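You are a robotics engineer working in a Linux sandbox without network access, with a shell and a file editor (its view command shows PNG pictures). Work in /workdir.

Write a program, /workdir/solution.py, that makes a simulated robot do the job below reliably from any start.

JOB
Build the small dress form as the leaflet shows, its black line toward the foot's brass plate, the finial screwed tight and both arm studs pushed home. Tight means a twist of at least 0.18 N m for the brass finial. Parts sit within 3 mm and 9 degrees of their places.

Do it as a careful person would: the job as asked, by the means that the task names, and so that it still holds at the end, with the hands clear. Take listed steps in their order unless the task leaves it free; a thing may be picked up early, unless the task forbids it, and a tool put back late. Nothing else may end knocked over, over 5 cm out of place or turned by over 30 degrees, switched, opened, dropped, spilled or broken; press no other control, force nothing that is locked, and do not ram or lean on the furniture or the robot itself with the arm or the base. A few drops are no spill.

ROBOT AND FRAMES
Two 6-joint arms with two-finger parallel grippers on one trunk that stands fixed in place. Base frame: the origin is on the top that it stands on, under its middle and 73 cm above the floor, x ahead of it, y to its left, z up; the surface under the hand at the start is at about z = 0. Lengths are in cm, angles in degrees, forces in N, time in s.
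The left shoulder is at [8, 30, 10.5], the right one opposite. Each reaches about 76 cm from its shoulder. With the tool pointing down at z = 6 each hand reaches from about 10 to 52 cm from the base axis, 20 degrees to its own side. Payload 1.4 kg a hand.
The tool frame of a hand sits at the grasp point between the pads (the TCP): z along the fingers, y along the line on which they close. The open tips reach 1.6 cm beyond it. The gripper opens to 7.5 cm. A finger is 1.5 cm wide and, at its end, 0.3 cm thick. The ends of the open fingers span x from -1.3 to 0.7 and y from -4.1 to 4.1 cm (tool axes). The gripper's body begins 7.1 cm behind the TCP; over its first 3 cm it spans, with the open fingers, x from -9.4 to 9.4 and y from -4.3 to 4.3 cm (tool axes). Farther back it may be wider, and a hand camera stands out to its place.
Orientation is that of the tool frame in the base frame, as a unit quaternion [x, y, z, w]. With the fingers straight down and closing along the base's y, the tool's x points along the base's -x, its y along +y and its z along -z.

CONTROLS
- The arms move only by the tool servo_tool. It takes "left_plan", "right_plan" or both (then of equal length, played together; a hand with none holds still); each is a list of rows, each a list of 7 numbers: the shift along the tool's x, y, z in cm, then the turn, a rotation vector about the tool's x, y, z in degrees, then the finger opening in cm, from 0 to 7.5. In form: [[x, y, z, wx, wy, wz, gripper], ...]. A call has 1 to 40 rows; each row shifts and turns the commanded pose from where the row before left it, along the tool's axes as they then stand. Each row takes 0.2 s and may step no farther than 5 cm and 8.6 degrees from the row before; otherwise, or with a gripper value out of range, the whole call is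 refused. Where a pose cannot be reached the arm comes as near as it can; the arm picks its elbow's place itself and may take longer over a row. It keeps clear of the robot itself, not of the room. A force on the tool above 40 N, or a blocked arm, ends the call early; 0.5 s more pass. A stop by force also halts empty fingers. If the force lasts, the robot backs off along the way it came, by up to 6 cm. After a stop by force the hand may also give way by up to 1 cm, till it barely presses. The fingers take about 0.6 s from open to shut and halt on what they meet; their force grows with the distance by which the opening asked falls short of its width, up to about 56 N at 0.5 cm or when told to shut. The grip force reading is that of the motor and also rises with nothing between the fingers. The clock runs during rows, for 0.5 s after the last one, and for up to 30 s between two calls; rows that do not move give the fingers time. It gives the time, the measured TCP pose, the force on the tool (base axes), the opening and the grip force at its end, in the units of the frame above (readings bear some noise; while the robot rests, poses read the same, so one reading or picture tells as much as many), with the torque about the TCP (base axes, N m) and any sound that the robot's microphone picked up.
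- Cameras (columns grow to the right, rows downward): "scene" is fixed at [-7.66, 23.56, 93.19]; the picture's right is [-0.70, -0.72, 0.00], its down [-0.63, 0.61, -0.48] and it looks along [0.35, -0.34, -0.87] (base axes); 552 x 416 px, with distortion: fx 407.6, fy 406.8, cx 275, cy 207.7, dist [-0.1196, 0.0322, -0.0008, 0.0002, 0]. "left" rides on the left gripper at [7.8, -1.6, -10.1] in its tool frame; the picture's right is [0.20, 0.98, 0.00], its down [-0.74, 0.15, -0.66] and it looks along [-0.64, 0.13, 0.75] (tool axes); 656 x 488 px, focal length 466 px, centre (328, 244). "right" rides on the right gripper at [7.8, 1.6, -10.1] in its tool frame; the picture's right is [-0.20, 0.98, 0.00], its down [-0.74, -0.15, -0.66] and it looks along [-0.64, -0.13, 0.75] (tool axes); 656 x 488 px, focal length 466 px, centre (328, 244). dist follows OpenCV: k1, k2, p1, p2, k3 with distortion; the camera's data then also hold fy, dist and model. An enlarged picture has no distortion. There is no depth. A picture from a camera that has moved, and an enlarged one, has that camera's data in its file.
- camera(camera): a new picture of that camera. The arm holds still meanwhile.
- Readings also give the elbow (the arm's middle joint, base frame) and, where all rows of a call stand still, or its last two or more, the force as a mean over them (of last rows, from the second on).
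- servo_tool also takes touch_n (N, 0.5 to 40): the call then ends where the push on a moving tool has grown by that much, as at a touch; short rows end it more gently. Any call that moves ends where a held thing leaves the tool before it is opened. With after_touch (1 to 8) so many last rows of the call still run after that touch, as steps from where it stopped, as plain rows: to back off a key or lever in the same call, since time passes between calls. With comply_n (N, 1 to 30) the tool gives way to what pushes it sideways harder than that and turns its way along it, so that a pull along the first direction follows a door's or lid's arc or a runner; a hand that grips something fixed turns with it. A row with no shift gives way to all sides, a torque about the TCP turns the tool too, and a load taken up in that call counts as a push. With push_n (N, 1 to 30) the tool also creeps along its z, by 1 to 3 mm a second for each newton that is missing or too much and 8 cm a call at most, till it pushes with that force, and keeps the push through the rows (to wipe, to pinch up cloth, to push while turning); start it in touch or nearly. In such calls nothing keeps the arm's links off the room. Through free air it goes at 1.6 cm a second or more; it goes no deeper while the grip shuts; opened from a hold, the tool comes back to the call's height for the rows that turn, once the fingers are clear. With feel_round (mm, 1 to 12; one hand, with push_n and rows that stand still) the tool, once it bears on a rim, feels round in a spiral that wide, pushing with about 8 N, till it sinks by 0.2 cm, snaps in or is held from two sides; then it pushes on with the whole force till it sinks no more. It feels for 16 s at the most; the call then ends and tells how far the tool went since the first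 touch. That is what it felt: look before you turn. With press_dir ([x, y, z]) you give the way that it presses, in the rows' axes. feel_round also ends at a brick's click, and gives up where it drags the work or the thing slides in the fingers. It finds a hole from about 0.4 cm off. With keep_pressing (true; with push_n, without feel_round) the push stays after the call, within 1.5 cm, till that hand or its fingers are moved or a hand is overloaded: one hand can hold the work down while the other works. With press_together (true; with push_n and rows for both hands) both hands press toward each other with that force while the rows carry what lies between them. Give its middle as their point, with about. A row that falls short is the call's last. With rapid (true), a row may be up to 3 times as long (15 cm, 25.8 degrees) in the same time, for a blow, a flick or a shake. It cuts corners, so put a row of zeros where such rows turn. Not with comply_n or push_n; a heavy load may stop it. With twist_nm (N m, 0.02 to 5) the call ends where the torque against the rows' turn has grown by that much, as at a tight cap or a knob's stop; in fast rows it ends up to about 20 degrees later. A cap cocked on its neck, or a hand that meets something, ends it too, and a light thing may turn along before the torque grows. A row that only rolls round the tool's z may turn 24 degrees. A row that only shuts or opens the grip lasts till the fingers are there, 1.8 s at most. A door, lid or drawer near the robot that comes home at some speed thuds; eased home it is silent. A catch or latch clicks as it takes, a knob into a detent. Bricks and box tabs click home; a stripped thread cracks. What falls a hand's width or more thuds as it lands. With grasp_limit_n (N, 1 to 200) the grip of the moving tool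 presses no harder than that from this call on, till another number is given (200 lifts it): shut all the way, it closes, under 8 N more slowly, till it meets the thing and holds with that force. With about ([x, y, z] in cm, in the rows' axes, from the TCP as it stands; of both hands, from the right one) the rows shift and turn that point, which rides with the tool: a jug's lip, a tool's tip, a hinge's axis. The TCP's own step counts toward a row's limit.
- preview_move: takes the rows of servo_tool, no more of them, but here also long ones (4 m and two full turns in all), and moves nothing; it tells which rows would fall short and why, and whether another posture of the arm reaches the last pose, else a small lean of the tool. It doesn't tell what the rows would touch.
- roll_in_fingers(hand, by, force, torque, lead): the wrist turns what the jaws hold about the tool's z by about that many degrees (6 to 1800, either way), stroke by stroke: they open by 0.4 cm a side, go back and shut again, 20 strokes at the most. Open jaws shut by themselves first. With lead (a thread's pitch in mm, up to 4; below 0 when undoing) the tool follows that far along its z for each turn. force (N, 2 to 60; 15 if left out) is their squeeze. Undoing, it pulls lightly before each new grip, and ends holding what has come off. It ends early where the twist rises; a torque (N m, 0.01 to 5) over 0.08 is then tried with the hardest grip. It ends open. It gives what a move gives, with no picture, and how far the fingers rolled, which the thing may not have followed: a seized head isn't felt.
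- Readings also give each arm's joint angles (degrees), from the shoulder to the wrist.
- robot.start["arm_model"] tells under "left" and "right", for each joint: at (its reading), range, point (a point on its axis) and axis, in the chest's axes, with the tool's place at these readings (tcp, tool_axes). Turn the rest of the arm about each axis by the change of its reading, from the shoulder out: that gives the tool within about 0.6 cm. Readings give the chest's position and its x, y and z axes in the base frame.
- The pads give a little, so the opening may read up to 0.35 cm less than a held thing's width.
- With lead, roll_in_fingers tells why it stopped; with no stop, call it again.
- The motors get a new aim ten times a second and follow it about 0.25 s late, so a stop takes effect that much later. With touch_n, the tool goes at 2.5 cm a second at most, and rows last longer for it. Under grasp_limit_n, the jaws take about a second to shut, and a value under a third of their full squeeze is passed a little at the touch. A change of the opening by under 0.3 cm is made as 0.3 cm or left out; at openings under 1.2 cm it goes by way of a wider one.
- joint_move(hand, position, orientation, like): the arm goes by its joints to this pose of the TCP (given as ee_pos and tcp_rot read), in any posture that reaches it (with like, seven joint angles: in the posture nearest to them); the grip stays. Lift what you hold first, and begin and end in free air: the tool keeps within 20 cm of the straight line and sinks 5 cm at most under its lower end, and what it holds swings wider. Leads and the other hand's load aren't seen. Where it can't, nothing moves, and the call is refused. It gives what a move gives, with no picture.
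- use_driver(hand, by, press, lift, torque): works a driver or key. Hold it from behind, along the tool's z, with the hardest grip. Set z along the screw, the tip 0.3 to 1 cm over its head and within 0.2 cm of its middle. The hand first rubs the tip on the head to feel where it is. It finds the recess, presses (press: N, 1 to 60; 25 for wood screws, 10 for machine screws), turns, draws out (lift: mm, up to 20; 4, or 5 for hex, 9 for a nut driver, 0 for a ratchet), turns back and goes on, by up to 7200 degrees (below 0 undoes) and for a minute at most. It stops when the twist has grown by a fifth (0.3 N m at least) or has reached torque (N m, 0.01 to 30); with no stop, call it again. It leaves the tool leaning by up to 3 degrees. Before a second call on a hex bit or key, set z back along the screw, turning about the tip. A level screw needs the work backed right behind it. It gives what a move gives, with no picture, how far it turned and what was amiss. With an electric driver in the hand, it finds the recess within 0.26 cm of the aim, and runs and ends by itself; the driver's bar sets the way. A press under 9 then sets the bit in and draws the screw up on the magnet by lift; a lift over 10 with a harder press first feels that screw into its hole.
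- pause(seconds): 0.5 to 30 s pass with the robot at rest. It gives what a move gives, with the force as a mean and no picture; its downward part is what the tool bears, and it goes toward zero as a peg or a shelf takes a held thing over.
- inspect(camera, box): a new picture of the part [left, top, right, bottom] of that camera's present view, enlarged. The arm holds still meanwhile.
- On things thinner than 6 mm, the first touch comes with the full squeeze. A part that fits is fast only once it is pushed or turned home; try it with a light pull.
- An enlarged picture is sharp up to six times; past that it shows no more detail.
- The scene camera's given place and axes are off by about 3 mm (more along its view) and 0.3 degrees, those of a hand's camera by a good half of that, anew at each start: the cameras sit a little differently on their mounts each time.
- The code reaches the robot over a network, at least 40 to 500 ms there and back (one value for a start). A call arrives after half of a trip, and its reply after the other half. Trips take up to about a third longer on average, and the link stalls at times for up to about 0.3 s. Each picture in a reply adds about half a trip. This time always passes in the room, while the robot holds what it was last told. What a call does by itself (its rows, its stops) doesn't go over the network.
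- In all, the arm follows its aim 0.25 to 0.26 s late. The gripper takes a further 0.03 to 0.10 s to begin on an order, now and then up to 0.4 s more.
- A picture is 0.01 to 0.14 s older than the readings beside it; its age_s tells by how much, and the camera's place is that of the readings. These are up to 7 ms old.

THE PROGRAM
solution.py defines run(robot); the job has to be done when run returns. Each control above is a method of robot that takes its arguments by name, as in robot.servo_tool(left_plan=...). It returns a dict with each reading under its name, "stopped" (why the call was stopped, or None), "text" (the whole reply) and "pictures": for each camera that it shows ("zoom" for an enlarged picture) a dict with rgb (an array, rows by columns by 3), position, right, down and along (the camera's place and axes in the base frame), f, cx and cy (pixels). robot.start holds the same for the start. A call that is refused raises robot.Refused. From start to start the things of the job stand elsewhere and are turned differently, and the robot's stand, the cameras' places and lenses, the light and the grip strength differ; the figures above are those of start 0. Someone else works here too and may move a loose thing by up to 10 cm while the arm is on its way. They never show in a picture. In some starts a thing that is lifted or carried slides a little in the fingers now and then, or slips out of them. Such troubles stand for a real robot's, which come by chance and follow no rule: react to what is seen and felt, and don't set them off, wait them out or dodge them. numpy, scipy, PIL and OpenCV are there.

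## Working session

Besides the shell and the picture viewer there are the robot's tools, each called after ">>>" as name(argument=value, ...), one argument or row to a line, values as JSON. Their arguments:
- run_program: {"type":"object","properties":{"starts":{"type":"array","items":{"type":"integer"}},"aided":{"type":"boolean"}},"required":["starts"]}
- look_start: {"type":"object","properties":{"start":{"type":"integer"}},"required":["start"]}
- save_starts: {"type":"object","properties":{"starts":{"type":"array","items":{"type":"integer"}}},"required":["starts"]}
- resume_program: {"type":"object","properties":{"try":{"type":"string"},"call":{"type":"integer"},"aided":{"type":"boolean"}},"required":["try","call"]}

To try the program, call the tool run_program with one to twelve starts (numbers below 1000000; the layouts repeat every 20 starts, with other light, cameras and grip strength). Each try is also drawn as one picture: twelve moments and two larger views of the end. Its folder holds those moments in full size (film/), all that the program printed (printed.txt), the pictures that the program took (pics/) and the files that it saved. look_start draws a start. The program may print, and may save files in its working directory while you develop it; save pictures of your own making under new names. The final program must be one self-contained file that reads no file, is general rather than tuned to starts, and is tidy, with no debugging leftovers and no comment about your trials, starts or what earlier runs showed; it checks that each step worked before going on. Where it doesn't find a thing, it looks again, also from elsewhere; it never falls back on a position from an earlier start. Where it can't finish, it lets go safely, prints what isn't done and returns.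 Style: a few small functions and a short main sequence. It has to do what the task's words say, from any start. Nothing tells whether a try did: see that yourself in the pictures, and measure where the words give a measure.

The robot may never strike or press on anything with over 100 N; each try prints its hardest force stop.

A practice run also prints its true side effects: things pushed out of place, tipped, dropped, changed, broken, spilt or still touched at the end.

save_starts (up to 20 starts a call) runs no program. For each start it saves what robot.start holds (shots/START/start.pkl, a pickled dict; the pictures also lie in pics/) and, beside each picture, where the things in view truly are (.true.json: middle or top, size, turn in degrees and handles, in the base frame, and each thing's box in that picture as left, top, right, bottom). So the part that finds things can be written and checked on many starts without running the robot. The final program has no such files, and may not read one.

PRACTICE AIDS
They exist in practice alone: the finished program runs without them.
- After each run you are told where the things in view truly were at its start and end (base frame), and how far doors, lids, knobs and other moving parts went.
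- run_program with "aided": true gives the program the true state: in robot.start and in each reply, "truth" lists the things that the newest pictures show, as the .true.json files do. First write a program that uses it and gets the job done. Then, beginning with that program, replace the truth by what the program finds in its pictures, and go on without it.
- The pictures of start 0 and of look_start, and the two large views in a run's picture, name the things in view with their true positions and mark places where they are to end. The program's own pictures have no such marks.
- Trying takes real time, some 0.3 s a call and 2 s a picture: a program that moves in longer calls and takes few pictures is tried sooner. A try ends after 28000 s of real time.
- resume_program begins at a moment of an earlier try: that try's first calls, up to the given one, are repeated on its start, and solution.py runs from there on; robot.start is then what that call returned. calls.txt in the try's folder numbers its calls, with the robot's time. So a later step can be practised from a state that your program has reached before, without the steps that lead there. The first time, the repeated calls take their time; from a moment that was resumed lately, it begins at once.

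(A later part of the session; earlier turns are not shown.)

```bash
cd /workdir && cat src/arm.py src/world.py
```

```text
# ---------------------------------------------------------------- free space

# Upright blocks that bound each thing: middle x, y, half length, half width, corner radius, bottom, top.
BLOCKS = {
    "foot": [(0, 0, 6.8, 6.8, 6.8, 0, 1.4), (0, 0, 1.7, 1.5, 0, 0, 3.4)],
    "column": [(0, 0, 0.7, 0.5, 0, 0, 25.3), (0, 0, 1.4, 1.4, 1.4, 2, 2.4)],
    "holder": [(0, 0, 5, 6, 0, 0, 0.6), (0, 3, 1.7, 1.5, 0, 0, 2.9), (0, -3.8, 2, 1, 0, 0, 5)],
    "stem": [(0, 0, 1.65, 1.65, 1.65, 0, 3.8)],
    "hem plate": [(0, 0, 4.4, 2.9, 2.7, 0, 0.8)],
    "hip": [(0, 0.2, 4.35, 2.9, 2.7, 0, 3.6)],
    "waist": [(0, 0, 4, 2.65, 2.5, 0, 3.2)],
    "rib": [(0, -0.2, 3.6, 2.5, 2.4, 0, 2)],
    "bust": [(0, -0.4, 4, 2.85, 2.5, 0, 2.6)],
    "shoulder": [(0, 0, 4, 2.55, 2.3, 0, 2.4), (0, 0, 2.5, 1.7, 1.6, 0, 3.4)],
    "neck": [(0, 0, 1.45, 1.45, 1.45, 0, 1.7)],
    "neck plate": [(0, 0, 1.7, 1.7, 1.7, 0, 0.8)],
    "finial": [(0, 0, 1.35, 1.35, 1.35, 0, 2.7)],
    "stud 1": [(0, 0, 1.05, 1.05, 1.05, 1.6, 2.85), (0, 0, 0.35, 0.35, 0.35, 0, 1.6)],
    "stud 2": [(0, 0, 1.05, 1.05, 1.05, 1.6, 2.85), (0, 0, 0.35, 0.35, 0.35, 0, 1.6)],
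}
ROBOT_BLOCKS = [(0, 0, 5.5, 5.5, 5.5, 0, 14), (-8, 0, 10, 3.5, 3.5, 0, 90),
                (6, 30, 5, 5, 5, 0, 15), (6, -30, 5, 5, 5, 0, 15),
                (6, 30, 3.8, 10, 0, 0, 0.6), (6, -30, 3.8, 10, 0, 0, 0.6)]
# Balls that fill a finger (y from its pad outward) and the gripper's body: x, y, z, radius.
FINGER_BALLS = np.array([
    (-0.1, 0.1, 1.0, 0.6), (-0.1, 0.1, 0, 0.7), (-1.2, 0.1, 0, 0.6), (-0.2, 0.2, -1.4, 0.8), (-2.1, 0.2, -1.4, 0.7),
    (-0.4, 0.6, -3, 1.0), (-3.0, 0.6, -3, 1.0), (-0.7, 1.2, -5.3, 1.4), (-3, 1.2, -5.3, 1.4), (-5.5, 1.2, -5.3, 1.4),
    (-8.2, 1.2, -6.6, 1.5), (-0.7, 1.2, -8, 1.5), (-4.4, 1.2, -8, 1.5), (-8.2, 1.2, -8.5, 1.5)])
BODY_BALLS = np.array([(x, y, -8.8, 1.8) for x in (-1, -4.4, -7.8) for y in (-2.8, 0, 2.8)] + [(-4.4, 0, -12.5, 3.4)])
TRAVEL_ROOM = 2.0
RANDOM = np.random.default_rng(0)


def hand_balls(hand, opening):
    side = 1 if hand == "right" else -1
    finger = FINGER_BALLS + [0, opening / 2, 0, 0]
    stalk = np.linspace((-1, 0.4 * side, -12.6, 0.8), (7, 1.6 * side, -11.4, 0.8), 5)
    return np.vstack([finger, finger * [1, -1, 1, 1], BODY_BALLS, stalk, [(8.7, 1.8 * side, -11.1, 1.8)]])


def thing_balls(name):
    balls = []
    for x, y, a, b, corner, low, high in BLOCKS[name]:
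        radius = min(b, (high - low) / 2)
        angle = np.linspace(0, 2 * np.pi, 1 if a - radius < 0.3 else int(6 + 2 * a), endpoint=False)
        for z in np.linspace(low + radius, high - radius, int((high - low) / 2) + 1):
            balls += [(x + (a - radius) * np.cos(t), y + (b - radius) * np.sin(t), z, radius) for t in angle]
    return np.array(balls)


def link_balls(hand, q):
    """Middles of the balls that fill an arm's links; the first four are the upper arm's."""
    shoulder, elbow, wrist, root, _ = chain(hand, q)
    plane = rot(2, q[..., 0])
    knee = elbow + plane @ rot(1, q[..., 1:3].sum(-1)) @ [-6.0, 0, 3]
    motor = root + plane @ rot(1, q[..., 1:4].sum(-1)) @ [-5.5, 0, 0]
    upper = [shoulder + (elbow - shoulder) * t for t in (0.2, 0.45, 0.7, 1)]
    fore = [knee + (wrist - knee) * t for t in (0, 0.25, 0.5, 0.75, 1)]
    return np.stack(upper + fore + [root, motor], -2), np.array([4, 4, 4.5, 5.5, 6, 6, 6, 6, 6, 5, 5])


def block_distance(points, block):
    x, y, a, b, corner, low, high = block
    dx, dy = np.abs(points[..., 0] - x) - a + corner, np.abs(points[..., 1] - y) - b + corner
    flat = np.hypot(np.maximum(dx, 0), np.maximum(dy, 0)) + np.minimum(np.maximum(dx, dy), 0) - corner
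    dz = np.maximum(points[..., 2] - high, low - points[..., 2])
    return np.hypot(np.maximum(flat, 0), np.maximum(dz, 0)) + np.minimum(np.maximum(flat, dz), 0)


def leaflet_distance(points):
    """Distance from the leaning leaflet and from the wall behind it."""
    y, z = points[..., 1], points[..., 2]
    board = np.maximum(block_distance(points, (0, 0, 21, 9.7, 0, 0, 26.5)), 0.495 * z - 0.869 * (y + 9.7))
    return np.minimum(board, 14 - y)


def free_space(places, points, skip=()):
    """Distance of points from the robot's fixed parts and from the things at their places."""
    room = np.min([block_distance(points, block) for block in ROBOT_BLOCKS], 0)
    for name, place in places.items():
        if name not in skip:
            local = (points - place[:3, 3]) @ place[:3, :3]
            near = [leaflet_distance(local)] if name == "leaflet" else [block_distance(local, b) for b in BLOCKS[name]]
            room = np.minimum(room, np.min(near, 0))
    return room


# ---------------------------------------------------------------- arms

class Trouble(Exception):
    """A step did not work out."""


class OutOfReach(Trouble):
    """A move was not begun because the arm could not follow it."""


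def tool_pose(position, heading, tilt, lean=0.0):
    """The tool with its fingers swung up from straight down by tilt, toward heading."""
    return pose(position, rot(2, heading) @ rot(0, lean) @ rot(1, 180 - np.asarray(tilt)))


class Arm:
    """One arm, moved in true tool poses. Its joints are springs, so a force is asked for as a bend of them."""

    GAINS = np.array([80.0, 80, 80, 10, 10, 10])
    FRICTION = np.array([0.7, 1.1, 1.5, 1.5, 1.4, 0.9])

    def __init__(self, robot, hand, places):
        self.robot, self.hand, self.places = robot, hand, places
        self.other = None
        self.reply = robot.start
        self.opening = self.width
        self.errors, self.hazards = np.zeros(9), []
        self.given_mount = self.mount = None
        self.held, self.hold, self.weight = None, None, 0.0
        self.bias, self.force = np.zeros(6), np.zeros(6)
        self.command = self.read
        self.posture = self.q

    @property
    def read(self):
        turned = Rotation.from_quat(self.reply[self.hand + "_tcp_rot"]).as_matrix()
        return pose(self.reply[self.hand + "_ee_pos"], turned)

    @property
    def q(self):
        return inverse(self.hand, self.read)[0]

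    @property
    def tool(self):
        return self.tool_at(self.q)

    @property
    def aim(self):
        return self.tool_at(self.posture)

    @property
    def width(self):
        return self.reply[self.hand + "_grip_width"]

    def joints(self, tools):
        q, reach = inverse(self.hand, pose(-self.errors[6:]) @ tools)
        q = q - self.errors[:6]
        return q, np.minimum(reach, np.minimum(q - Q_LOW, Q_HIGH - q).min(-1))

    def tool_at(self, q, errors=None):
        """The true tool pose for joint readings; errors are the joints' zero errors and a shift of the base."""
        errors = self.errors if errors is None else errors
        return pose(errors[6:]) @ forward(self.hand, q + errors[:6])

    def hides(self, eye, points, q=None):
        middles, radii = self.balls(self.q if q is None else q)
        return near_sight_lines(eye, points, middles, radii + 0.7).any(0)

    def screen(self):
        """A test for the sight lines that the hand and its load block as they stand now."""
        hand = Mesh([*finger_solids(self.width - 0.15), box(-4.3, 0, 5.2, 4.5, -15, -7)])
        load, local = {self.held: self.hold} if self.held else {}, inv(self.tool)

        def blocked(eye, points, skip):
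            eye, points = apply(local, eye)[0], apply(local, points)
            return hand.hides(eye, points) | behind_things(load, eye, points, skip)

        return blocked

    def look(self):
        """A view through the hand's camera, with the joint readings that it was taken at."""
        view = View(self.robot.camera(camera=self.hand)["pictures"][self.hand])
        if self.mount is None:
            self.given_mount = self.mount = inv(self.read) @ view.camera
        view.q = inverse(self.hand, view.camera @ inv(self.given_mount))[0]
        view.camera = self.tool_at(view.q) @ self.mount
        screens = self.screen(), self.other.screen(), partial(behind_things, self.places)
        view.blocked = lambda *sight: np.any([screen(*sight) for screen in screens], 0)
        return view

    def balls(self, q, opening=None):
        """Middles and radii of balls that fill the links, the hand and its load."""
        balls = hand_balls(self.hand, self.width if opening is None else opening)
        if self.held:
            load = thing_balls(self.held)
            balls = np.vstack([balls, np.c_[apply(self.hold, load[:, :3]), load[:, 3]]])
        links, radii = link_balls(self.hand, q)
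        middles = np.concatenate([links + self.errors[6:], apply(self.tool_at(q), balls[:, :3])], -2)
        return middles, np.r_[radii, balls[:, 3]]

    def room(self, q, opening=None, skip=(), low=False, alone=False):
        """Least gap to anything for each posture; low lets the fingertips and the load reach the table."""
        points, radii = self.balls(q, opening)
        room = (free_space(self.places, points[:, 2:], skip) - radii[2:]).min(1)
        height = points[..., 2] - radii
        for x, y, top in self.hazards:
            room = np.minimum(room, (block_distance(points[:, 3:], (x, y, 3, 3, 0, 0, top)) - radii[3:]).min(1))
        if low:
            height = height + 3.0 * (apply(inv(self.tool_at(q)), points)[..., 2] > -4.5)
        own = np.linalg.norm(points[:, 11:, None] - points[:, None, :4], axis=-1) - radii[11:, None] - radii[:4]
        room = np.min([room, height.min(1), own.min((1, 2))], 0)
        return room if alone else np.minimum(room, self.apart(q, self.other.q, opening) - 1.0)

    def apart(self, q, other_q, opening=None):
        """Gap to the other arm for each posture."""
        (points, radii), (others, sizes) = self.balls(q, opening), self.other.balls(other_q)
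        return ((cdist(points.reshape(-1, 3), others) - sizes).min(1).reshape(points.shape[:2]) - radii).min(1)

    def fits(self, tools, room=0.5, spare=5.0, **how):
        """Which of the tool poses are in reach and clear of everything."""
        q, reach = self.joints(tools)
        good = reach > spare
        if good.any():
            good[good] = self.room(q[good], **how) > room
        return good

    def anchor(self):
        """Make the robot's commanded pose known again by sending it to where the arm stands."""
        self.posture = np.clip(self.q, Q_LOW + 1, Q_HIGH - 1)
        self.command = forward(self.hand, self.posture)
        quaternion = Rotation.from_matrix(self.command[:3, :3]).as_quat()
        try:
            self.reply = self.robot.joint_move(hand=self.hand, position=self.command[:3, 3].tolist(),
                                               orientation=quaternion.tolist())
        except self.robot.Refused:
            self.command = self.read
        self.bias, self.force = np.zeros(6), np.zeros(6)

    def rows(self, commands):
        rows, last = [], self.command
        for command in commands:
            shift, angle = gap(last, command)
            count = int(max(shift / 4.9, angle / 8.4)) + 1
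            for step in between(last, command, np.arange(1, count + 1) / count):
                row = inv(last) @ step
                rows.append(([*row[:3, 3].tolist(), *rotvec(row).tolist(), float(self.opening)], step))
                last = step
        return rows

    def play(self, commands, **options):
        rows = self.rows(commands)
        for first in range(0, len(rows), 40):
            plan, ends = zip(*rows[first:first + 40])
            plan = {self.hand + "_plan": list(plan)}
            preview = self.robot.preview_move(**plan)["text"]
            if "short" in preview:
                dev_log("PREVIEW", preview)  #dev
                self.anchor()
                raise OutOfReach(f"the {self.hand} arm cannot go that way")
            self.reply = self.other.reply = self.robot.servo_tool(**plan, **options)
            self.command = pose(ends[-1][:3, 3], turn(rotvec(ends[-1])))
            dev_reply(self)  #dev
            stopped, short = self.reply["stopped"], "short" in self.reply["text"]
            if stopped or short:
                self.anchor()
            if stopped or short and len(rows) > 1:
                raise Trouble(f"{self.hand} arm: {stopped or 'a move fell short'}")

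    def bent(self, q, force):
        """The command that holds the arm at q while the tool bears its load and gives this force."""
        torque = jacobian(self.hand, q).T @ (force + [0, 0, self.weight, 0, 0, 0])
        return forward(self.hand, np.clip(q + self.bias + np.degrees(torque / self.GAINS), Q_LOW + 1, Q_HIGH - 1))

    def course(self, legs):
        commands = []
        for tool, force, count in legs:
            force = np.r_[force, np.zeros(6)][:6]
            shift, angle = gap(self.aim, tool)
            shares = np.linspace(0, 1, max(count, int(shift / 2.5) + 1, int(angle / 6) + 1) + 1)[1:]
            q, reach = self.joints(between(self.aim, tool, shares))
            if reach.min() < -3:
                raise OutOfReach(f"the {self.hand} arm cannot reach along that line")
            commands += [self.bent(a, self.force + (force - self.force) * s) for a, s in zip(q, shares)]
            self.posture, self.force = q[-1], force
        return commands

    def go(self, *legs):
        """Move along straight legs, each a tool pose, the force to give there and the least number of rows."""
        self.play(self.course(legs))

    def settle(self, before, tool, within=0.12, tries=4):
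        """Come in to a pose until the readings agree. Each joint comes from one side, so that its friction repeats."""
        self.go((before, 0, 3))
        q = self.joints(tool)[0]
        away = self.posture - q + np.sign(self.posture - q) * self.FRICTION
        self.posture = q
        for attempt in range(tries):
            if attempt:
                self.trim()
            self.play([self.bent(q + share * away, self.force) for share in (0.7, 1, 1, 0.7, 0.45, 0.25, 0.1, 0)])
            shift, angle = gap(tool, self.tool)
            dev_log("   settle", shift, angle, quiet=True)  #dev
            if shift < within and angle < 7 * within:
                return

    def trim(self):
        """Add to later commands what the joints have lagged behind this one."""
        self.bias = np.clip(self.bias + self.posture - self.q, -5, 5)

    def jaws(self, opening, force=200.0):
        if 0 < opening == self.opening:
            return
        self.opening = min(opening, 7.5)
        self.play([self.command], grasp_limit_n=force)

    def passable(self, a, b, ends, upright):
        q = np.linspace(a, b, int(np.abs(a - b).max() / 2.5) + 2)
        if self.held and (self.tool_at(q) @ self.hold @ np.r_[upright[0], 0])[:, 2].min() < upright[1]:
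            return False
        need = np.min([room - 0.2 + 0.06 * np.abs(q - end).max(1) for end, room in ends], 0)
        need = np.minimum(need, TRAVEL_ROOM)
        return all((self.room(q[k::4]) > need[k::4]).all() for k in (1, 3, 2, 0) if k < len(q))

    def route(self, goal, direct):
        """Postures that lead clear of everything from here to the goal, by two random trees."""
        start = self.posture
        ends = list(zip((start, goal), self.room(np.array([start, goal]))))
        upright = None
        if self.held:
            up = (self.aim @ self.hold)[2, :3]
            last = (self.tool_at(goal) @ self.hold)[2, :3] @ up
            upright = up, min(last - 0.05, 0.97 if self.weight > 5 else 0.8)
        if direct and self.passable(start, goal, ends, upright):
            return [start, goal]
        trees = [[start]], [[goal]]
        for attempt in range(60):
            q = start + (goal - start) * RANDOM.uniform(-0.2, 1.2, (30, 1)).clip(0, 1)
            jolt = RANDOM.normal(size=(30, 6)) * [15, 20, 20, 10, 5, 8] * min(0.6 + attempt / 12, 2.5)
            jolt[:, 3] -= jolt[:, 1] + jolt[:, 2]
            q = np.clip(q + jolt, Q_LOW + [4, 4, 36, 4, 12, 4], Q_HIGH - [4, 4, 4, 4, 12, 4])
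            q = q[(self.room(q) > TRAVEL_ROOM) & (np.abs(self.joints(self.tool_at(q))[0] - q).max(1) < 1)]
            for node in q[:8]:
                paths = []
                for tree in trees:
                    near = [tree[0]] + sorted(tree[1:], key=lambda path: np.linalg.norm(path[-1] - node))[:2]
                    path = next((p for p in near if self.passable(p[-1], node, ends, upright)), None)
                    if path:
                        tree.append(path + [node])
                        paths.append(path)
                if len(paths) == 2:
                    return paths[0] + [node] + paths[1][::-1]
        raise Trouble(f"no free way for the {self.hand} arm")

    def travel(self, tool, tries=3):
        """Go to a tool pose round whatever is in the way."""
        way = self.route(self.joints(tool)[0], tries == 3)
        self.bias, self.force = np.zeros(6), np.zeros(6)
        commands = []
        for a, b in zip(way, way[1:]):
            poses = forward(self.hand, np.linspace(a, b, 11))
            shift, angle = gap(poses[:-1], poses[1:])
            count = int(10 * max(shift.max() / 4.2, angle.max() / 7.5) * (1.4 if self.held else 1)) + 3
            pace = np.minimum(np.minimum(np.arange(1, count + 1), np.arange(count, 0, -1)), 3)
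            commands += [self.bent(a + (b - a) * s, self.force) for s in np.cumsum(pace) / pace.sum()]
        self.posture = way[-1]
        try:
            self.play(commands + commands[-1:])
        except OutOfReach:
            dev_log("way", np.array(way))  #dev
            if tries == 1:
                raise
            self.travel(tool, tries - 1)


# ---------------------------------------------------------------- the work cell

MAST = np.array([(-0.3 * max(z - 8, 0), 0, z, 5.5 if z < 9 else 3) for z in range(2, 66, 3)])
TABLE_CELLS = np.array([(x, y, 1.0) for x in range(2, 69, 6) for y in range(-66, 67, 6)
                        if 7 < np.hypot(x - 6, abs(y) - 30) < 64 and np.hypot(x, y) > 6])


class Cell:
    """The robot's arms, its scene camera and where the things are believed to be."""

    def __init__(self, robot):
        self.robot, self.places = robot, {}
        self.top = self.holes = None
        self.left, self.right = self.arms = [Arm(robot, hand, self.places) for hand in ("left", "right")]
        self.left.other, self.right.other = self.right, self.left
        self.scene = View(robot.camera(camera="scene")["pictures"]["scene"], self.blocked)

    def blocked(self, eye, points, skip):
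        hidden = near_sight_lines(eye, points, MAST[:, :3], MAST[:, 3]).any(0)
        return hidden | self.left.hides(eye, points) | self.right.hides(eye, points) | behind_things(
            self.places, eye, points, skip)

    def overview(self, points, zoom=5):
        """One large scene picture, put together from enlarged tiles round the points at one exposure."""
        wide = View(self.robot.camera(camera="scene")["pictures"]["scene"], self.blocked)
        size, view = np.array(wide.rgb.shape[1::-1]), copy(wide)
        view.f, view.centre, view.bend = zoom * view.f, 0.56 * zoom * size, (0, 0)
        view.rgb = np.zeros((*(2 * view.centre[::-1]).astype(int), 3), np.uint8)
        around = (points[:, None] + [(x, y, z) for x in (-6, 6) for y in (-6, 6) for z in (-1, 3)]).reshape(-1, 3)
        for tile in np.unique(wide.project(around[wide.frames(around)]) // (size / zoom), axis=0):
            corners = np.clip([tile * size / zoom - 9, (tile + 1) * size / zoom + 9], 0, size).astype(int)
            part = View(self.robot.inspect(camera="scene", box=corners.ravel().tolist())["pictures"]["zoom"])
            pixels = RANDOM.uniform(0.1, 0.9, (2000, 2)) * size
            before = sample(wide.rgb, wide.project(part.on_level(pixels, 0)))
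            gain = np.median((before + 1.0) / (sample(part.rgb, pixels) + 1.0), 0)
            ratio = view.f / part.f
            cv2.warpAffine((part.rgb * gain).clip(0, 255).astype(np.uint8),
                           np.c_[ratio * np.eye(2), view.centre - ratio * part.centre],
                           view.rgb.shape[1::-1], view.rgb, borderMode=cv2.BORDER_TRANSPARENT)
        return view


def rise(arm):
    """Straight up from the start pose with narrow fingers, as tall things may stand close by."""
    arm.opening, start, azimuth = 1.0, arm.aim, arm.posture[0]
    pivot, tilts, legs = apply(start, [0.6, 0, -8])[0], np.arange(0, 60, 0.5), []
    for height in range(2, 21, 2):
        swings = rot(2, azimuth) @ rot(1, -tilts) @ rot(2, -azimuth)
        tools = pose(pivot + [0, 0, height], swings) @ pose(-pivot) @ start
        legs.append((tools[np.argmax(arm.joints(tools)[1] > 2)], 0, 1))
    arm.go(*legs)


def stand_aside(arm, eye, points):
    """Take a high posture that hides few of the points from the eye."""
    outward = 1 if arm.hand == "left" else -1
    postures = np.array([(outward * yaw, *bends, 0, 0) for yaw in range(0, 136, 15)
                         for bends in ((-72, 150, 5), (-45, 105, 15), (-20, 110, 60), (20, 70, 70), (45, 75, 0))], float)
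    postures = postures[arm.room(postures) > 3]
    hidden = [arm.hides(eye, points, q).sum() + np.abs(q - arm.posture).max() / 100 for q in postures]
    if hidden:
        arm.travel(arm.tool_at(postures[np.argmin(hidden)]))


def rest(arm):
    """Fold an arm back, out of the other one's way."""
    outward = 1 if arm.hand == "left" else -1
    postures = np.array([(outward * yaw, -50, 120, 10, 0, 0) for yaw in (25, 45, 5, 70, -10, 100, 125)], float)
    posture = postures[np.argmax(arm.room(postures, alone=True) > 4)]
    if np.abs(posture - arm.posture).max() > 5:
        arm.travel(arm.tool_at(posture))
```

```bash
cd /workdir && cat src/hand.py src/job.py
```

```text
# ---------------------------------------------------------------- taking and setting down

WEIGHTS = {"foot": 11.5, "column": 3.0, "hip": 0.8, "finial": 0.8}
NEAR = (0.8, 0.8, 0.2, 0.6, 0.6, 4)
IN_HAND = (0.5, 0.5, 0.3, 1.5, 1.5, 1.5)
Grip = namedtuple("Grip", "arm grasp opening cost")


class Lost(Trouble):
    """A thing is not where it was believed to be."""

    def __init__(self, name):
        super().__init__(f"the {name} is not where it was")
        self.name = name


def up(height):
    return pose(np.multiply.outer(height, [0, 0, 1]))


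def backed(tool, distance=6.0):
    return tool @ up(-distance)


def nearby(view, place, turns=(0,), depths=(0, -0.8, 0.8)):
    """Guesses round a pose: nearer, farther and turned."""
    ray = (place[:3, 3] - view.eye) / np.linalg.norm(place[:3, 3] - view.eye)
    return [nudge(place, place[:3, 3], np.r_[depth * ray * [1, 1, 0], 0, 0, by]) for depth in depths for by in turns]


def locate(arm, name, spread=NEAR):
    """Measure a thing's place with the hand's camera, together with what it sits on or carries."""
    view, group = arm.look(), company(arm.places, name)
    name = next(iter(group))
    before = arm.places[name]
    found = fit([view], joined(group), nearby(view, before, (0,) if name in ROUND else (0, -8, 8)), 2, spread, group)
    dev_fit(view, name, found, joined(group), group)  #dev
    dev_log("locate", NF[0], name, found.score, found.seen, found.pose[:3, 3] - before[:3, 3], rotvec(found.pose @ inv(before)), quiet=True)  #dev
    if found.score + 0.1 * (name in DIM_EDGED) < 0.45:
        raise Lost(name)
    level = pose(found.pose[:3, 3], rot(2, rotvec(found.pose @ inv(before))[2]) @ before[:3, :3])
    arm.places.update({member: level @ at for member, at in group.items()})
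    return view


def check_hold(arm):
    """Measure how the load sits in the fingers."""
    if arm.width < 0.5:
        raise Lost(arm.held)
    view = arm.look()
    tool = arm.tool_at(view.q)
    found = fit([view], MESHES[arm.held], nearby(view, tool @ arm.hold, depths=(0, -0.4, 0.4)), 1, IN_HAND, (arm.held,))
    dev_fit(view, arm.held, found)  #dev
    dev_log("hold", NF[0], arm.held, found.score, found.seen, arm.width, found.pose[:3, 3] - (tool @ arm.hold)[:3, 3], rotvec(found.pose @ inv(tool @ arm.hold)), quiet=True)  #dev
    if found.score > 0.4:
        arm.hold = inv(tool) @ found.pose


def look_down_at(arm, name, tool):
    """Locate a thing from higher up than a flat grip would see it."""
    heading, point = np.degrees(np.arctan2(tool[1, 2], tool[0, 2])), arm.places[name][:3, 3] + [0, 0, 2]
    tools = np.array([backed(tool_pose(point, heading + by, tilt), distance)
                      for tilt in (40, 30, 20) for distance in (8, 11, 14) for by in (0, 15, -15)])
    for tool in tools[arm.fits(tools, room=1.5)][:1]:
        arm.travel(tool)
        locate(arm, name)


def close_on(grip, name):
    arm = grip.arm
    rest(arm.other)
    arm.jaws(grip.opening)
    if name == "column":
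        look_down_at(arm, name, arm.places[name] @ grip.grasp)
    arm.travel(backed(arm.places[name] @ grip.grasp))
    locate(arm, name)
    tool = arm.places[name] @ grip.grasp
    arm.settle(backed(tool, 3), backed(tool, 1.5), 0.35)
    arm.settle(backed(tool, 1.5), tool, 0.18)
    dev_log("at", (inv(tool) @ arm.tool)[:3, 3], rotvec(inv(tool) @ arm.tool), arm.bias, quiet=True)  #dev
    shut_on(arm, name)
    arm.hold[1, 3] = inv(grip.grasp)[1, 3]


def shut_on(arm, name):
    arm.jaws(0)
    dev_log("shut", name, arm.width, quiet=True)  #dev
    arm.held, arm.hold, arm.weight = name, inv(arm.tool) @ arm.places.pop(name), WEIGHTS.get(name, 0.3)
    arm.force[2] = -arm.weight


def draw_out(grip, name):
    """Ease a part out of the holder, and see that the light holder does not come along."""
    arm, length = grip.arm, 2.0 if name == "column" else 1.6
    for attempt in range(4):
        close_on(grip, name)
        seat = arm.places["holder"] @ RACKED[name]
        axis = arm.places["holder"][:3, :3] @ RACKED[name][:3, 2].round()
        pivot = seat[:3, 3] + axis
        level = nudge(arm.aim, pivot, np.r_[0, 0, 0, np.degrees(np.cross(seat[:3, 2], axis))])
        rocks = (1.5 + attempt) * np.array([(0, 0), (1, 0), (0, 1), (-1, 0), (0, -1), (0, 0)]) @ seat[:3, :2].T
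        first = [(nudge(level, pivot, np.r_[0.24 * k * axis, rock]), (0, 0, -1), 3) for k, rock in enumerate(rocks)]
        for legs, wanted in ((first, 0.3), ([(pose((length + 1.3) * axis) @ level, 0, 8)], length + 0.1)):
            arm.go(*legs)
            locate(arm, "holder", IN_HAND)
            drawn = (inv(arm.places["holder"] @ RACKED[name]) @ arm.tool @ arm.hold)[2, 3]
            dev_log("drawn", drawn, arm.places["holder"][:3, 3], quiet=True)  #dev
            if drawn < wanted:
                break
        else:
            return
        arm.go((level, 0, 6))
        arm.places["holder"] = seat @ inv(RACKED[name])
        let_go(arm, grip.opening, arm.aim @ inv(grip.grasp))
        arm.go((backed(arm.aim), 0, 5))
    raise Trouble(f"the {name} does not come out of the holder")


def take(grip, name):
    arm = grip.arm
    if "holder" in company(arm.places, name):
        draw_out(grip, name)
    else:
        close_on(grip, name)
    arm.go((up(1) @ arm.aim, 0, 4), (up(3.5 if name == "column" else 6) @ arm.aim, 0, 5))
    check_hold(arm)


def let_go(arm, opening, place):
    arm.go((arm.aim, (0, 0, -arm.weight), 2))
    arm.jaws(opening)
    arm.places[arm.held] = place
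    arm.force[2] += arm.weight
    arm.held, arm.weight = None, 0.0


def set_down(grip, place):
    arm, name = grip.arm, grip.arm.held
    tool = place @ inv(arm.hold)
    arm.travel(up(6) @ tool)
    arm.go((up(1.5) @ tool, 0, 4))
    arm.trim()
    arm.go((tool, 0, 4), (up(-0.1) @ tool, (0, 0, -arm.weight - 1), 3))
    let_go(arm, grip.opening, upright((arm.tool @ arm.hold)[:3, 3], heading_of(arm.tool @ arm.hold)))
    arm.go((backed(tool), 0, 5))
    locate(arm, name)


def outlook(arm, name, point, awkward, keep_off=()):
    """The cost and posture of the best place for a hand's camera to see a point on a thing.

    awkward rates the directions of sight; keep_off holds tool poses that the other arm is going to take."""
    azimuth, dip, roll, distance = RANDOM.uniform((0, 10, 0, 20), (360, 60, 360, 44), (8000, 4)).T
    sights = rot(2, azimuth) @ rot(1, 90 + dip)
    cameras = pose(point - sights[:, :, 2] * distance[:, None], sights @ rot(2, roll) @ rot(0, -14))
    q, reach = arm.joints(cameras @ inv(arm.mount))
    cost = awkward(sights[:, :, 2]) + np.abs(dip - 32) / 20 + distance / 12 + np.abs(q - arm.posture).max(1) / 200
    good = np.flatnonzero((reach > 8) & (cost < 10))
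    good = good[arm.room(q[good], 7.5, alone=True) > 3]
    for tool in keep_off:
        good = good[arm.apart(q[good], arm.other.joints(tool)[0], 7.5) > 7]
    for k in good[np.argsort(cost[good])]:
        if not behind_things(arm.places, cameras[k, :3, 3], point[None], company(arm.places, name))[0]:
            return cost[k], q[k]
    return np.inf, None


def vantage(arms, *wish):
    """Take the hand with the best outlook there; returns its arm, or None if neither has one."""
    cost, q, arm = min(((*outlook(arm, *wish), arm) for arm in arms), key=lambda option: option[0])
    dev_log("NO vantage" if q is None else "vantage", arm.hand, wish[0], cost, q, quiet=True)  #dev
    if q is None:
        return None
    if arm.other in arms:
        rest(arm.other)
    arm.travel(arm.tool_at(q))
    arm.jaws(7.5)
    return arm


def watching(worker, mouth, tools):
    """The wish to see a mouth on the form across the line of sight of the hand that works there in these poses."""
    point = apply(mouth, [0, 0, 1])[0]
    along = unit(point - (tools[0] @ worker.mount)[:3, 3])
    return "foot", point, lambda sights: 3 * np.abs(sights @ along) + 6 * (sights @ mouth[:3, 2]).clip(0), tools


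def find_line(cell, name):
    """Look at a slice's long side until it is clear where its black line is; returns whether it is."""
    for _ in range(4):
        place = cell.places[name]
        arm = vantage(cell.arms, name, place[:3, 3] + [0, 0, 1], lambda sights: 14 * (1 - np.abs(sights @ place[:3, 1]))**2)
        if not arm:
            break
        view = locate(arm, name)
        place = cell.places[name]
        turned = place @ pose([0, 2 * BLOCKS[name][0][1], 0], rot(2, 180))
        front_shows = apply(inv(place), view.eye)[0, 1] < 0
        vote = line_vote(view, name, place) if front_shows else -line_vote(view, name, turned)
        dev_log("line", name, front_shows, vote, OPT[-1:] and OPT[-1][0][0], quiet=vote > 0)  #dev
        if vote > 0:
            return True
        if vote < 0:
            cell.places[name] = turned
    return False


def triangulate(views, places, point):
    """How some things have moved together, from several views, each trusted across its line of sight to a point."""
    mesh, guess = joined({name: pose(-point) @ place for name, place in places.items()}), pose(point)
    stiffness, pull = np.diag(1 / np.square(IN_HAND)), np.zeros(6)
    for whole in views:
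        view = copy(whole)
        view.blocked = lambda eye, points, skip: whole.blocked(eye, points, skip) | (cdist(points, [point])[:, 0] > 8)
        found = fit([view], mesh, nearby(view, guess, depths=(0, -0.7, 0.7)), 1.6, IN_HAND, places)
        step = np.r_[found.pose[:3, 3] - point, rotvec(found.pose)]
        dev_fit(view, next(iter(places)), found, mesh, places)  #dev
        dev_log("  tri", NF[0], next(iter(places)), found.score, found.seen, step, quiet=True)  #dev
        if found.score > (0.28 if "shoulder" in places else 0.36):
            along = np.outer(*[unit(point - view.eye)] * 2)
            trust = block_diag((np.eye(3) - along) / 0.05**2 + along / 0.5**2, (np.eye(3) - along) / 2**2 + along / 0.6**2)
            stiffness, pull = stiffness + trust, pull + trust @ step
    if not pull.any():
        raise Lost(next(iter(places)))
    return nudge(np.eye(4), point, np.linalg.solve(stiffness, pull))


def stack(places):
    """The column with what is on it, or the bare foot."""
    return {name: places[name] for name in list(company(places, "foot"))[1:] or ["foot"]}


def tie(view, places):
    """Correct a view's camera by where it shows things whose places are trusted."""
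    point = next(iter(places.values()))[:3, 3]
    view.camera = pose(point - apply(triangulate([view], places, point), point)[0]) @ view.camera


def line_up(arm, mouth):
    """Where a mouth on the form really is, by both hands' cameras; the load ties the two views together."""
    if arm.width < 0.5:
        raise Lost(arm.held)
    own, other, load = arm.look(), arm.other.look(), arm.tool @ arm.hold
    load = triangulate([own], {arm.held: load}, load[:3, 3]) @ load
    arm.hold = inv(arm.tool) @ load
    with suppress(Lost):
        tie(other, {arm.held: load})
    return triangulate([own, other], stack(arm.places), mouth[:3, 3]) @ mouth


# ---------------------------------------------------------------- fitting parts together

SWUNG = ("hem plate", "hip", "waist")
SWING = up(1.2) @ pose(rotation=rot(1, -11)) @ up(-1.2)


def mate(arm, mouth, inward, side, lean=(10, 9), begin=(0.5, 0.4), play=0.0, push=3.5, shove=2.0):
    """Start a square peg in its slot: lean one corner in, slide it into the slot's corner and straighten.

    inward is 1 when the arm holds the peg and -1 when it holds the slot; play is how far the other part gives."""
    corner = inward * np.array(side)
    leaning = np.multiply(lean, [-side[1], side[0]])

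    def leg(slide, share, height, down, across=(0, 0), twist=0.0, rows=3):
        tool = mouth @ pose([*(slide * corner), height], turn([*(share * leaning), twist])) @ inv(arm.hold)
        force = mouth[:3, :3] @ [*(shove * corner * across), -push * down]
        return tool, np.r_[force, np.cross(tool[:3, :3] @ arm.hold[:3, 3], force) / 100], rows

    near, far = -np.array(begin), play + 0.3
    arm.settle(leg(near, 1, 2 - inward / 2, 0)[0], leg(near, 1, 1.15 - 0.55 * inward, 0)[0])
    for legs in ([leg(near, 1, 0, 0, rows=5), leg(near, 1, 0, 1, rows=2)],
                 [leg(far, 1, -0.1, 1, (0.7, 0.7), rows=8)],
                 [leg(far, 1, -0.2, 1, (1, 0), 3), leg(far, 1, -0.3, 1, (0, 1), -3), leg(far, 1, -0.3, 1, (0.4, 0.4))],
                 [leg(play, 0.4, -0.4, 1, (0.3, 0.3), 2), leg(play / 2, 0, -0.7, 1, twist=-2), leg(0, 0, -1.4, 1)]):
        arm.go(*legs)
        dev_log("  mate", (inv(mouth) @ arm.tool @ arm.hold)[:3, 3], rotvec(inv(mouth) @ arm.tool @ arm.hold), quiet=True)  #dev
    return -(inv(mouth) @ arm.tool @ arm.hold)[2, 3]


def corners_in_reach(arm, mouth, grasp):
    """The corners toward which the arm can lean a part over a mouth, easiest first, with its poses and room to spare."""
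    sides = np.array([(1, 1), (-1, -1), (1, -1), (-1, 1)])
    leaning = mouth @ pose([0, 0, 1], turn(11 * np.c_[-sides[:, 1], sides[:, 0], np.zeros(4)])) @ grasp
    reach = arm.joints(leaning)[1]
    order = np.argsort(-reach)[:max((reach > 6).sum(), 1)]
    return sides[order], [mouth @ up(2) @ grasp, *leaning[order]], reach.max()


def join(arm, mouth, inward, **how):
    """Line the load up with a thing's mouth and start it there, trying each corner in turn."""
    hover = mouth @ up(2 - inward / 2) @ inv(arm.hold)
    rest(arm.other)
    arm.travel(up(1.5) @ hover)
    sides, tools, _ = corners_in_reach(arm, mouth, inv(arm.hold))
    dev_log("join", arm.hand, arm.held, sides.tolist(), _, quiet=True)  #dev
    vantage([arm.other], *watching(arm, mouth, tools))
    for attempt in range(10):
        arm.go((hover, 0, 5))
        found = line_up(arm, mouth)
        started = mate(arm, found, inward, sides[attempt % len(sides)], **how) > 0.7
        if arm.held == "neck plate":
            found = line_up(arm, mouth)
            started = (found - arm.tool @ arm.hold)[2, 3] > 0.27
            dev_log("plate depth", (found - arm.tool @ arm.hold)[2, 3], quiet=True)  #dev
        if started:
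            dev_log("joined", arm.held, attempt, quiet=True)  #dev
            return found
    raise Trouble(f"the {arm.held} does not go on")


def swing_back(arm):
    """Let the threaded part pivot in a light grip, so that the gripper's body will pass beside the column."""
    arm.jaws(0, 10)
    arm.go((arm.aim @ SWING, 0, 8))
    arm.hold = inv(SWING) @ arm.hold


def lower(arm, seat, push=3.0):
    """Slide the load down to its seat, rocking it where it binds."""
    before = np.inf
    for attempt in range(12):
        height = (arm.tool @ arm.hold - seat)[2, 3]
        dev_log("  lower", (inv(seat) @ arm.tool @ arm.hold)[:3, 3], rotvec(inv(seat) @ arm.tool @ arm.hold), quiet=True)  #dev
        if height < 0.7 and before <= 4:
            return
        goal, rock = max(height - 4, 0), 2.5 * (height > before - 0.5)
        ways = [(rock, 0, 0), (0, rock, rock), (-rock, 0, 0), (0, -rock, -rock)] * bool(rock) + [(0, 0, 0)]
        force = (0, 0, -push if goal == 0 else -1)
        arm.go(*[(seat @ pose([0, 0, goal], turn(way)) @ inv(arm.hold), force, 3 if rock else 8) for way in ways])
        before = height
    raise Trouble(f"the {arm.held} does not slide down to its seat")


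def symmetries(name):
    step = 360 if name in LINED else 15 if name in ROUND else 180
    return pose(rotation=rot(2, np.arange(0, 360, step)))


def build_grips(cell, name, foot, thorough=True):
    """The grips with which an arm can put a part on the form; thorough also asks how well the other arm could watch."""
    if name == "column":
        slants = [(tilt, 0, height) for tilt, height in ((58, 4.6), (58, 7), (66, 6.5), (66, 9), (76, 9), (76, 12))]
        stages, opening = [1.4, 3.4, 9], 4.5
    else:
        slants = [(55, 0, 3.3) if name == "stem" else (45, 0.15 if "plate" in name else 0.3, None)]
        stages, opening = [SEATS[name], (SEATS[name] + 26) / 2, 26, 29.5], opening_for(name)
    grips, mouth = [], foot @ up(3.38 if name == "column" else 25.4)
    for arm in cell.arms:
        for rank, (tilt, behind, height) in enumerate(slants):
            grasps = np.array([grasp_of(name, heading, tilt, 0, behind, height) for heading in headings_of(name)])
            tools = foot @ up(np.array(stages)) @ grasps[:, None]
            if name in SWUNG:
                tools[:, :2] = tools[:, :2] @ SWING
            costs = strain(arm, np.concatenate([tools, backed(tools[:, :1], 4)], 1), opening, ("foot", *SEATS))
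            if name in ROUND:
                costs[costs.argsort()[1:]] = np.inf
            for grasp, cost in zip(grasps[costs < np.inf], costs[costs < np.inf]):
                _, leaning, spare = corners_in_reach(arm, mouth, grasp)
                watched = outlook(arm.other, *watching(arm, mouth, leaning))[0] if thorough else 0
                cost += max(1 - spare / 20, 0) + np.clip(watched - 4, 0, 6) / 2
                grips.append(Grip(arm, grasp, opening, 2 * cost + rank / 2))
    return grips


def fetch(cell, name):
    """Take a part with a grip for building, after handing it over the table to where that is possible."""
    for arm in cell.arms:
        if arm.held == name:
            return arm
    turns, grips = symmetries(name), build_grips(cell, name, cell.places["foot"])

    def costs(spots):
        places = (spots[:, None] @ turns).reshape(-1, 4, 4)
        return np.array([grip_cost(grip, name, places).reshape(len(spots), -1) for grip in grips])

    for _ in range(2):
        sure = name not in LINED or find_line(cell, name)
        bring(cell, name, lambda spots: costs(spots).min((0, 2)))
        if sure:
            break
    else:
        raise Trouble(f"cannot make out the black line of the {name}")
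    here = costs(cell.places[name][None])[:, 0]
    grip, by = np.unravel_index(here.argmin(), here.shape)
    cell.places[name] = cell.places[name] @ turns[by]
    take(grips[grip], name)
    checkpoint(cell, "took " + name)  #dev
    return grips[grip].arm


def seat_load(arm, seat, opening):
    """Lower the load to its seat and let go; take hold again if the camera shows it hanging above."""
    name, place = arm.held, arm.places["foot"] @ up(SEATS[arm.held])
    for _ in range(3):
        lower(arm, seat)
        let_go(arm, opening, place)
        arm.go((backed(arm.aim, 4), 0, 5))
        view = arm.look()
        found = fit([view], MESHES[name], [seat], 1.5, (0.25, 0.25, 0.6, 1.5, 1.5, 3), (name,))
        dev_fit(view, name, found)  #dev
        dev_log("seated", NF[0], name, found.score, (found.pose - seat)[:3, 3], quiet=True)  #dev
        if found.score < 0.45 or (found.pose - seat)[2, 3] < 0.8:
            return
        arm.go((backed(arm.aim, -4), 0, 5))
        arm.places[name] = found.pose
        shut_on(arm, name)
    raise Trouble(f"the {name} does not stay on its seat")


def set_column(cell):
    arm = fetch(cell, "column")
    mouth = join(arm, cell.places["foot"] @ up(3.38), 1)
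    seat_load(arm, pose(mouth[:3, 3], rot(2, heading_of(mouth))) @ up(SEATS["column"] - 3.38), 4.5)


def thread(cell, name):
    arm, foot = fetch(cell, name), cell.places["foot"]
    begin = (0.35, 0.3) if name in ROUND else (0.3, 0.12)
    mouth = join(arm, foot @ up(25.4), -1, lean=(9, 7), begin=begin, play=1.2, push=3, shove=1.2)
    seat = pose([*foot[:2, 3], mouth[2, 3] - 25.4 + SEATS[name]], foot[:3, :3])
    rest(arm.other)
    if name in SWUNG:
        lower(arm, up(21 - SEATS[name]) @ seat, 0)
        swing_back(arm)
    seat_load(arm, seat, opening_for(name))
```

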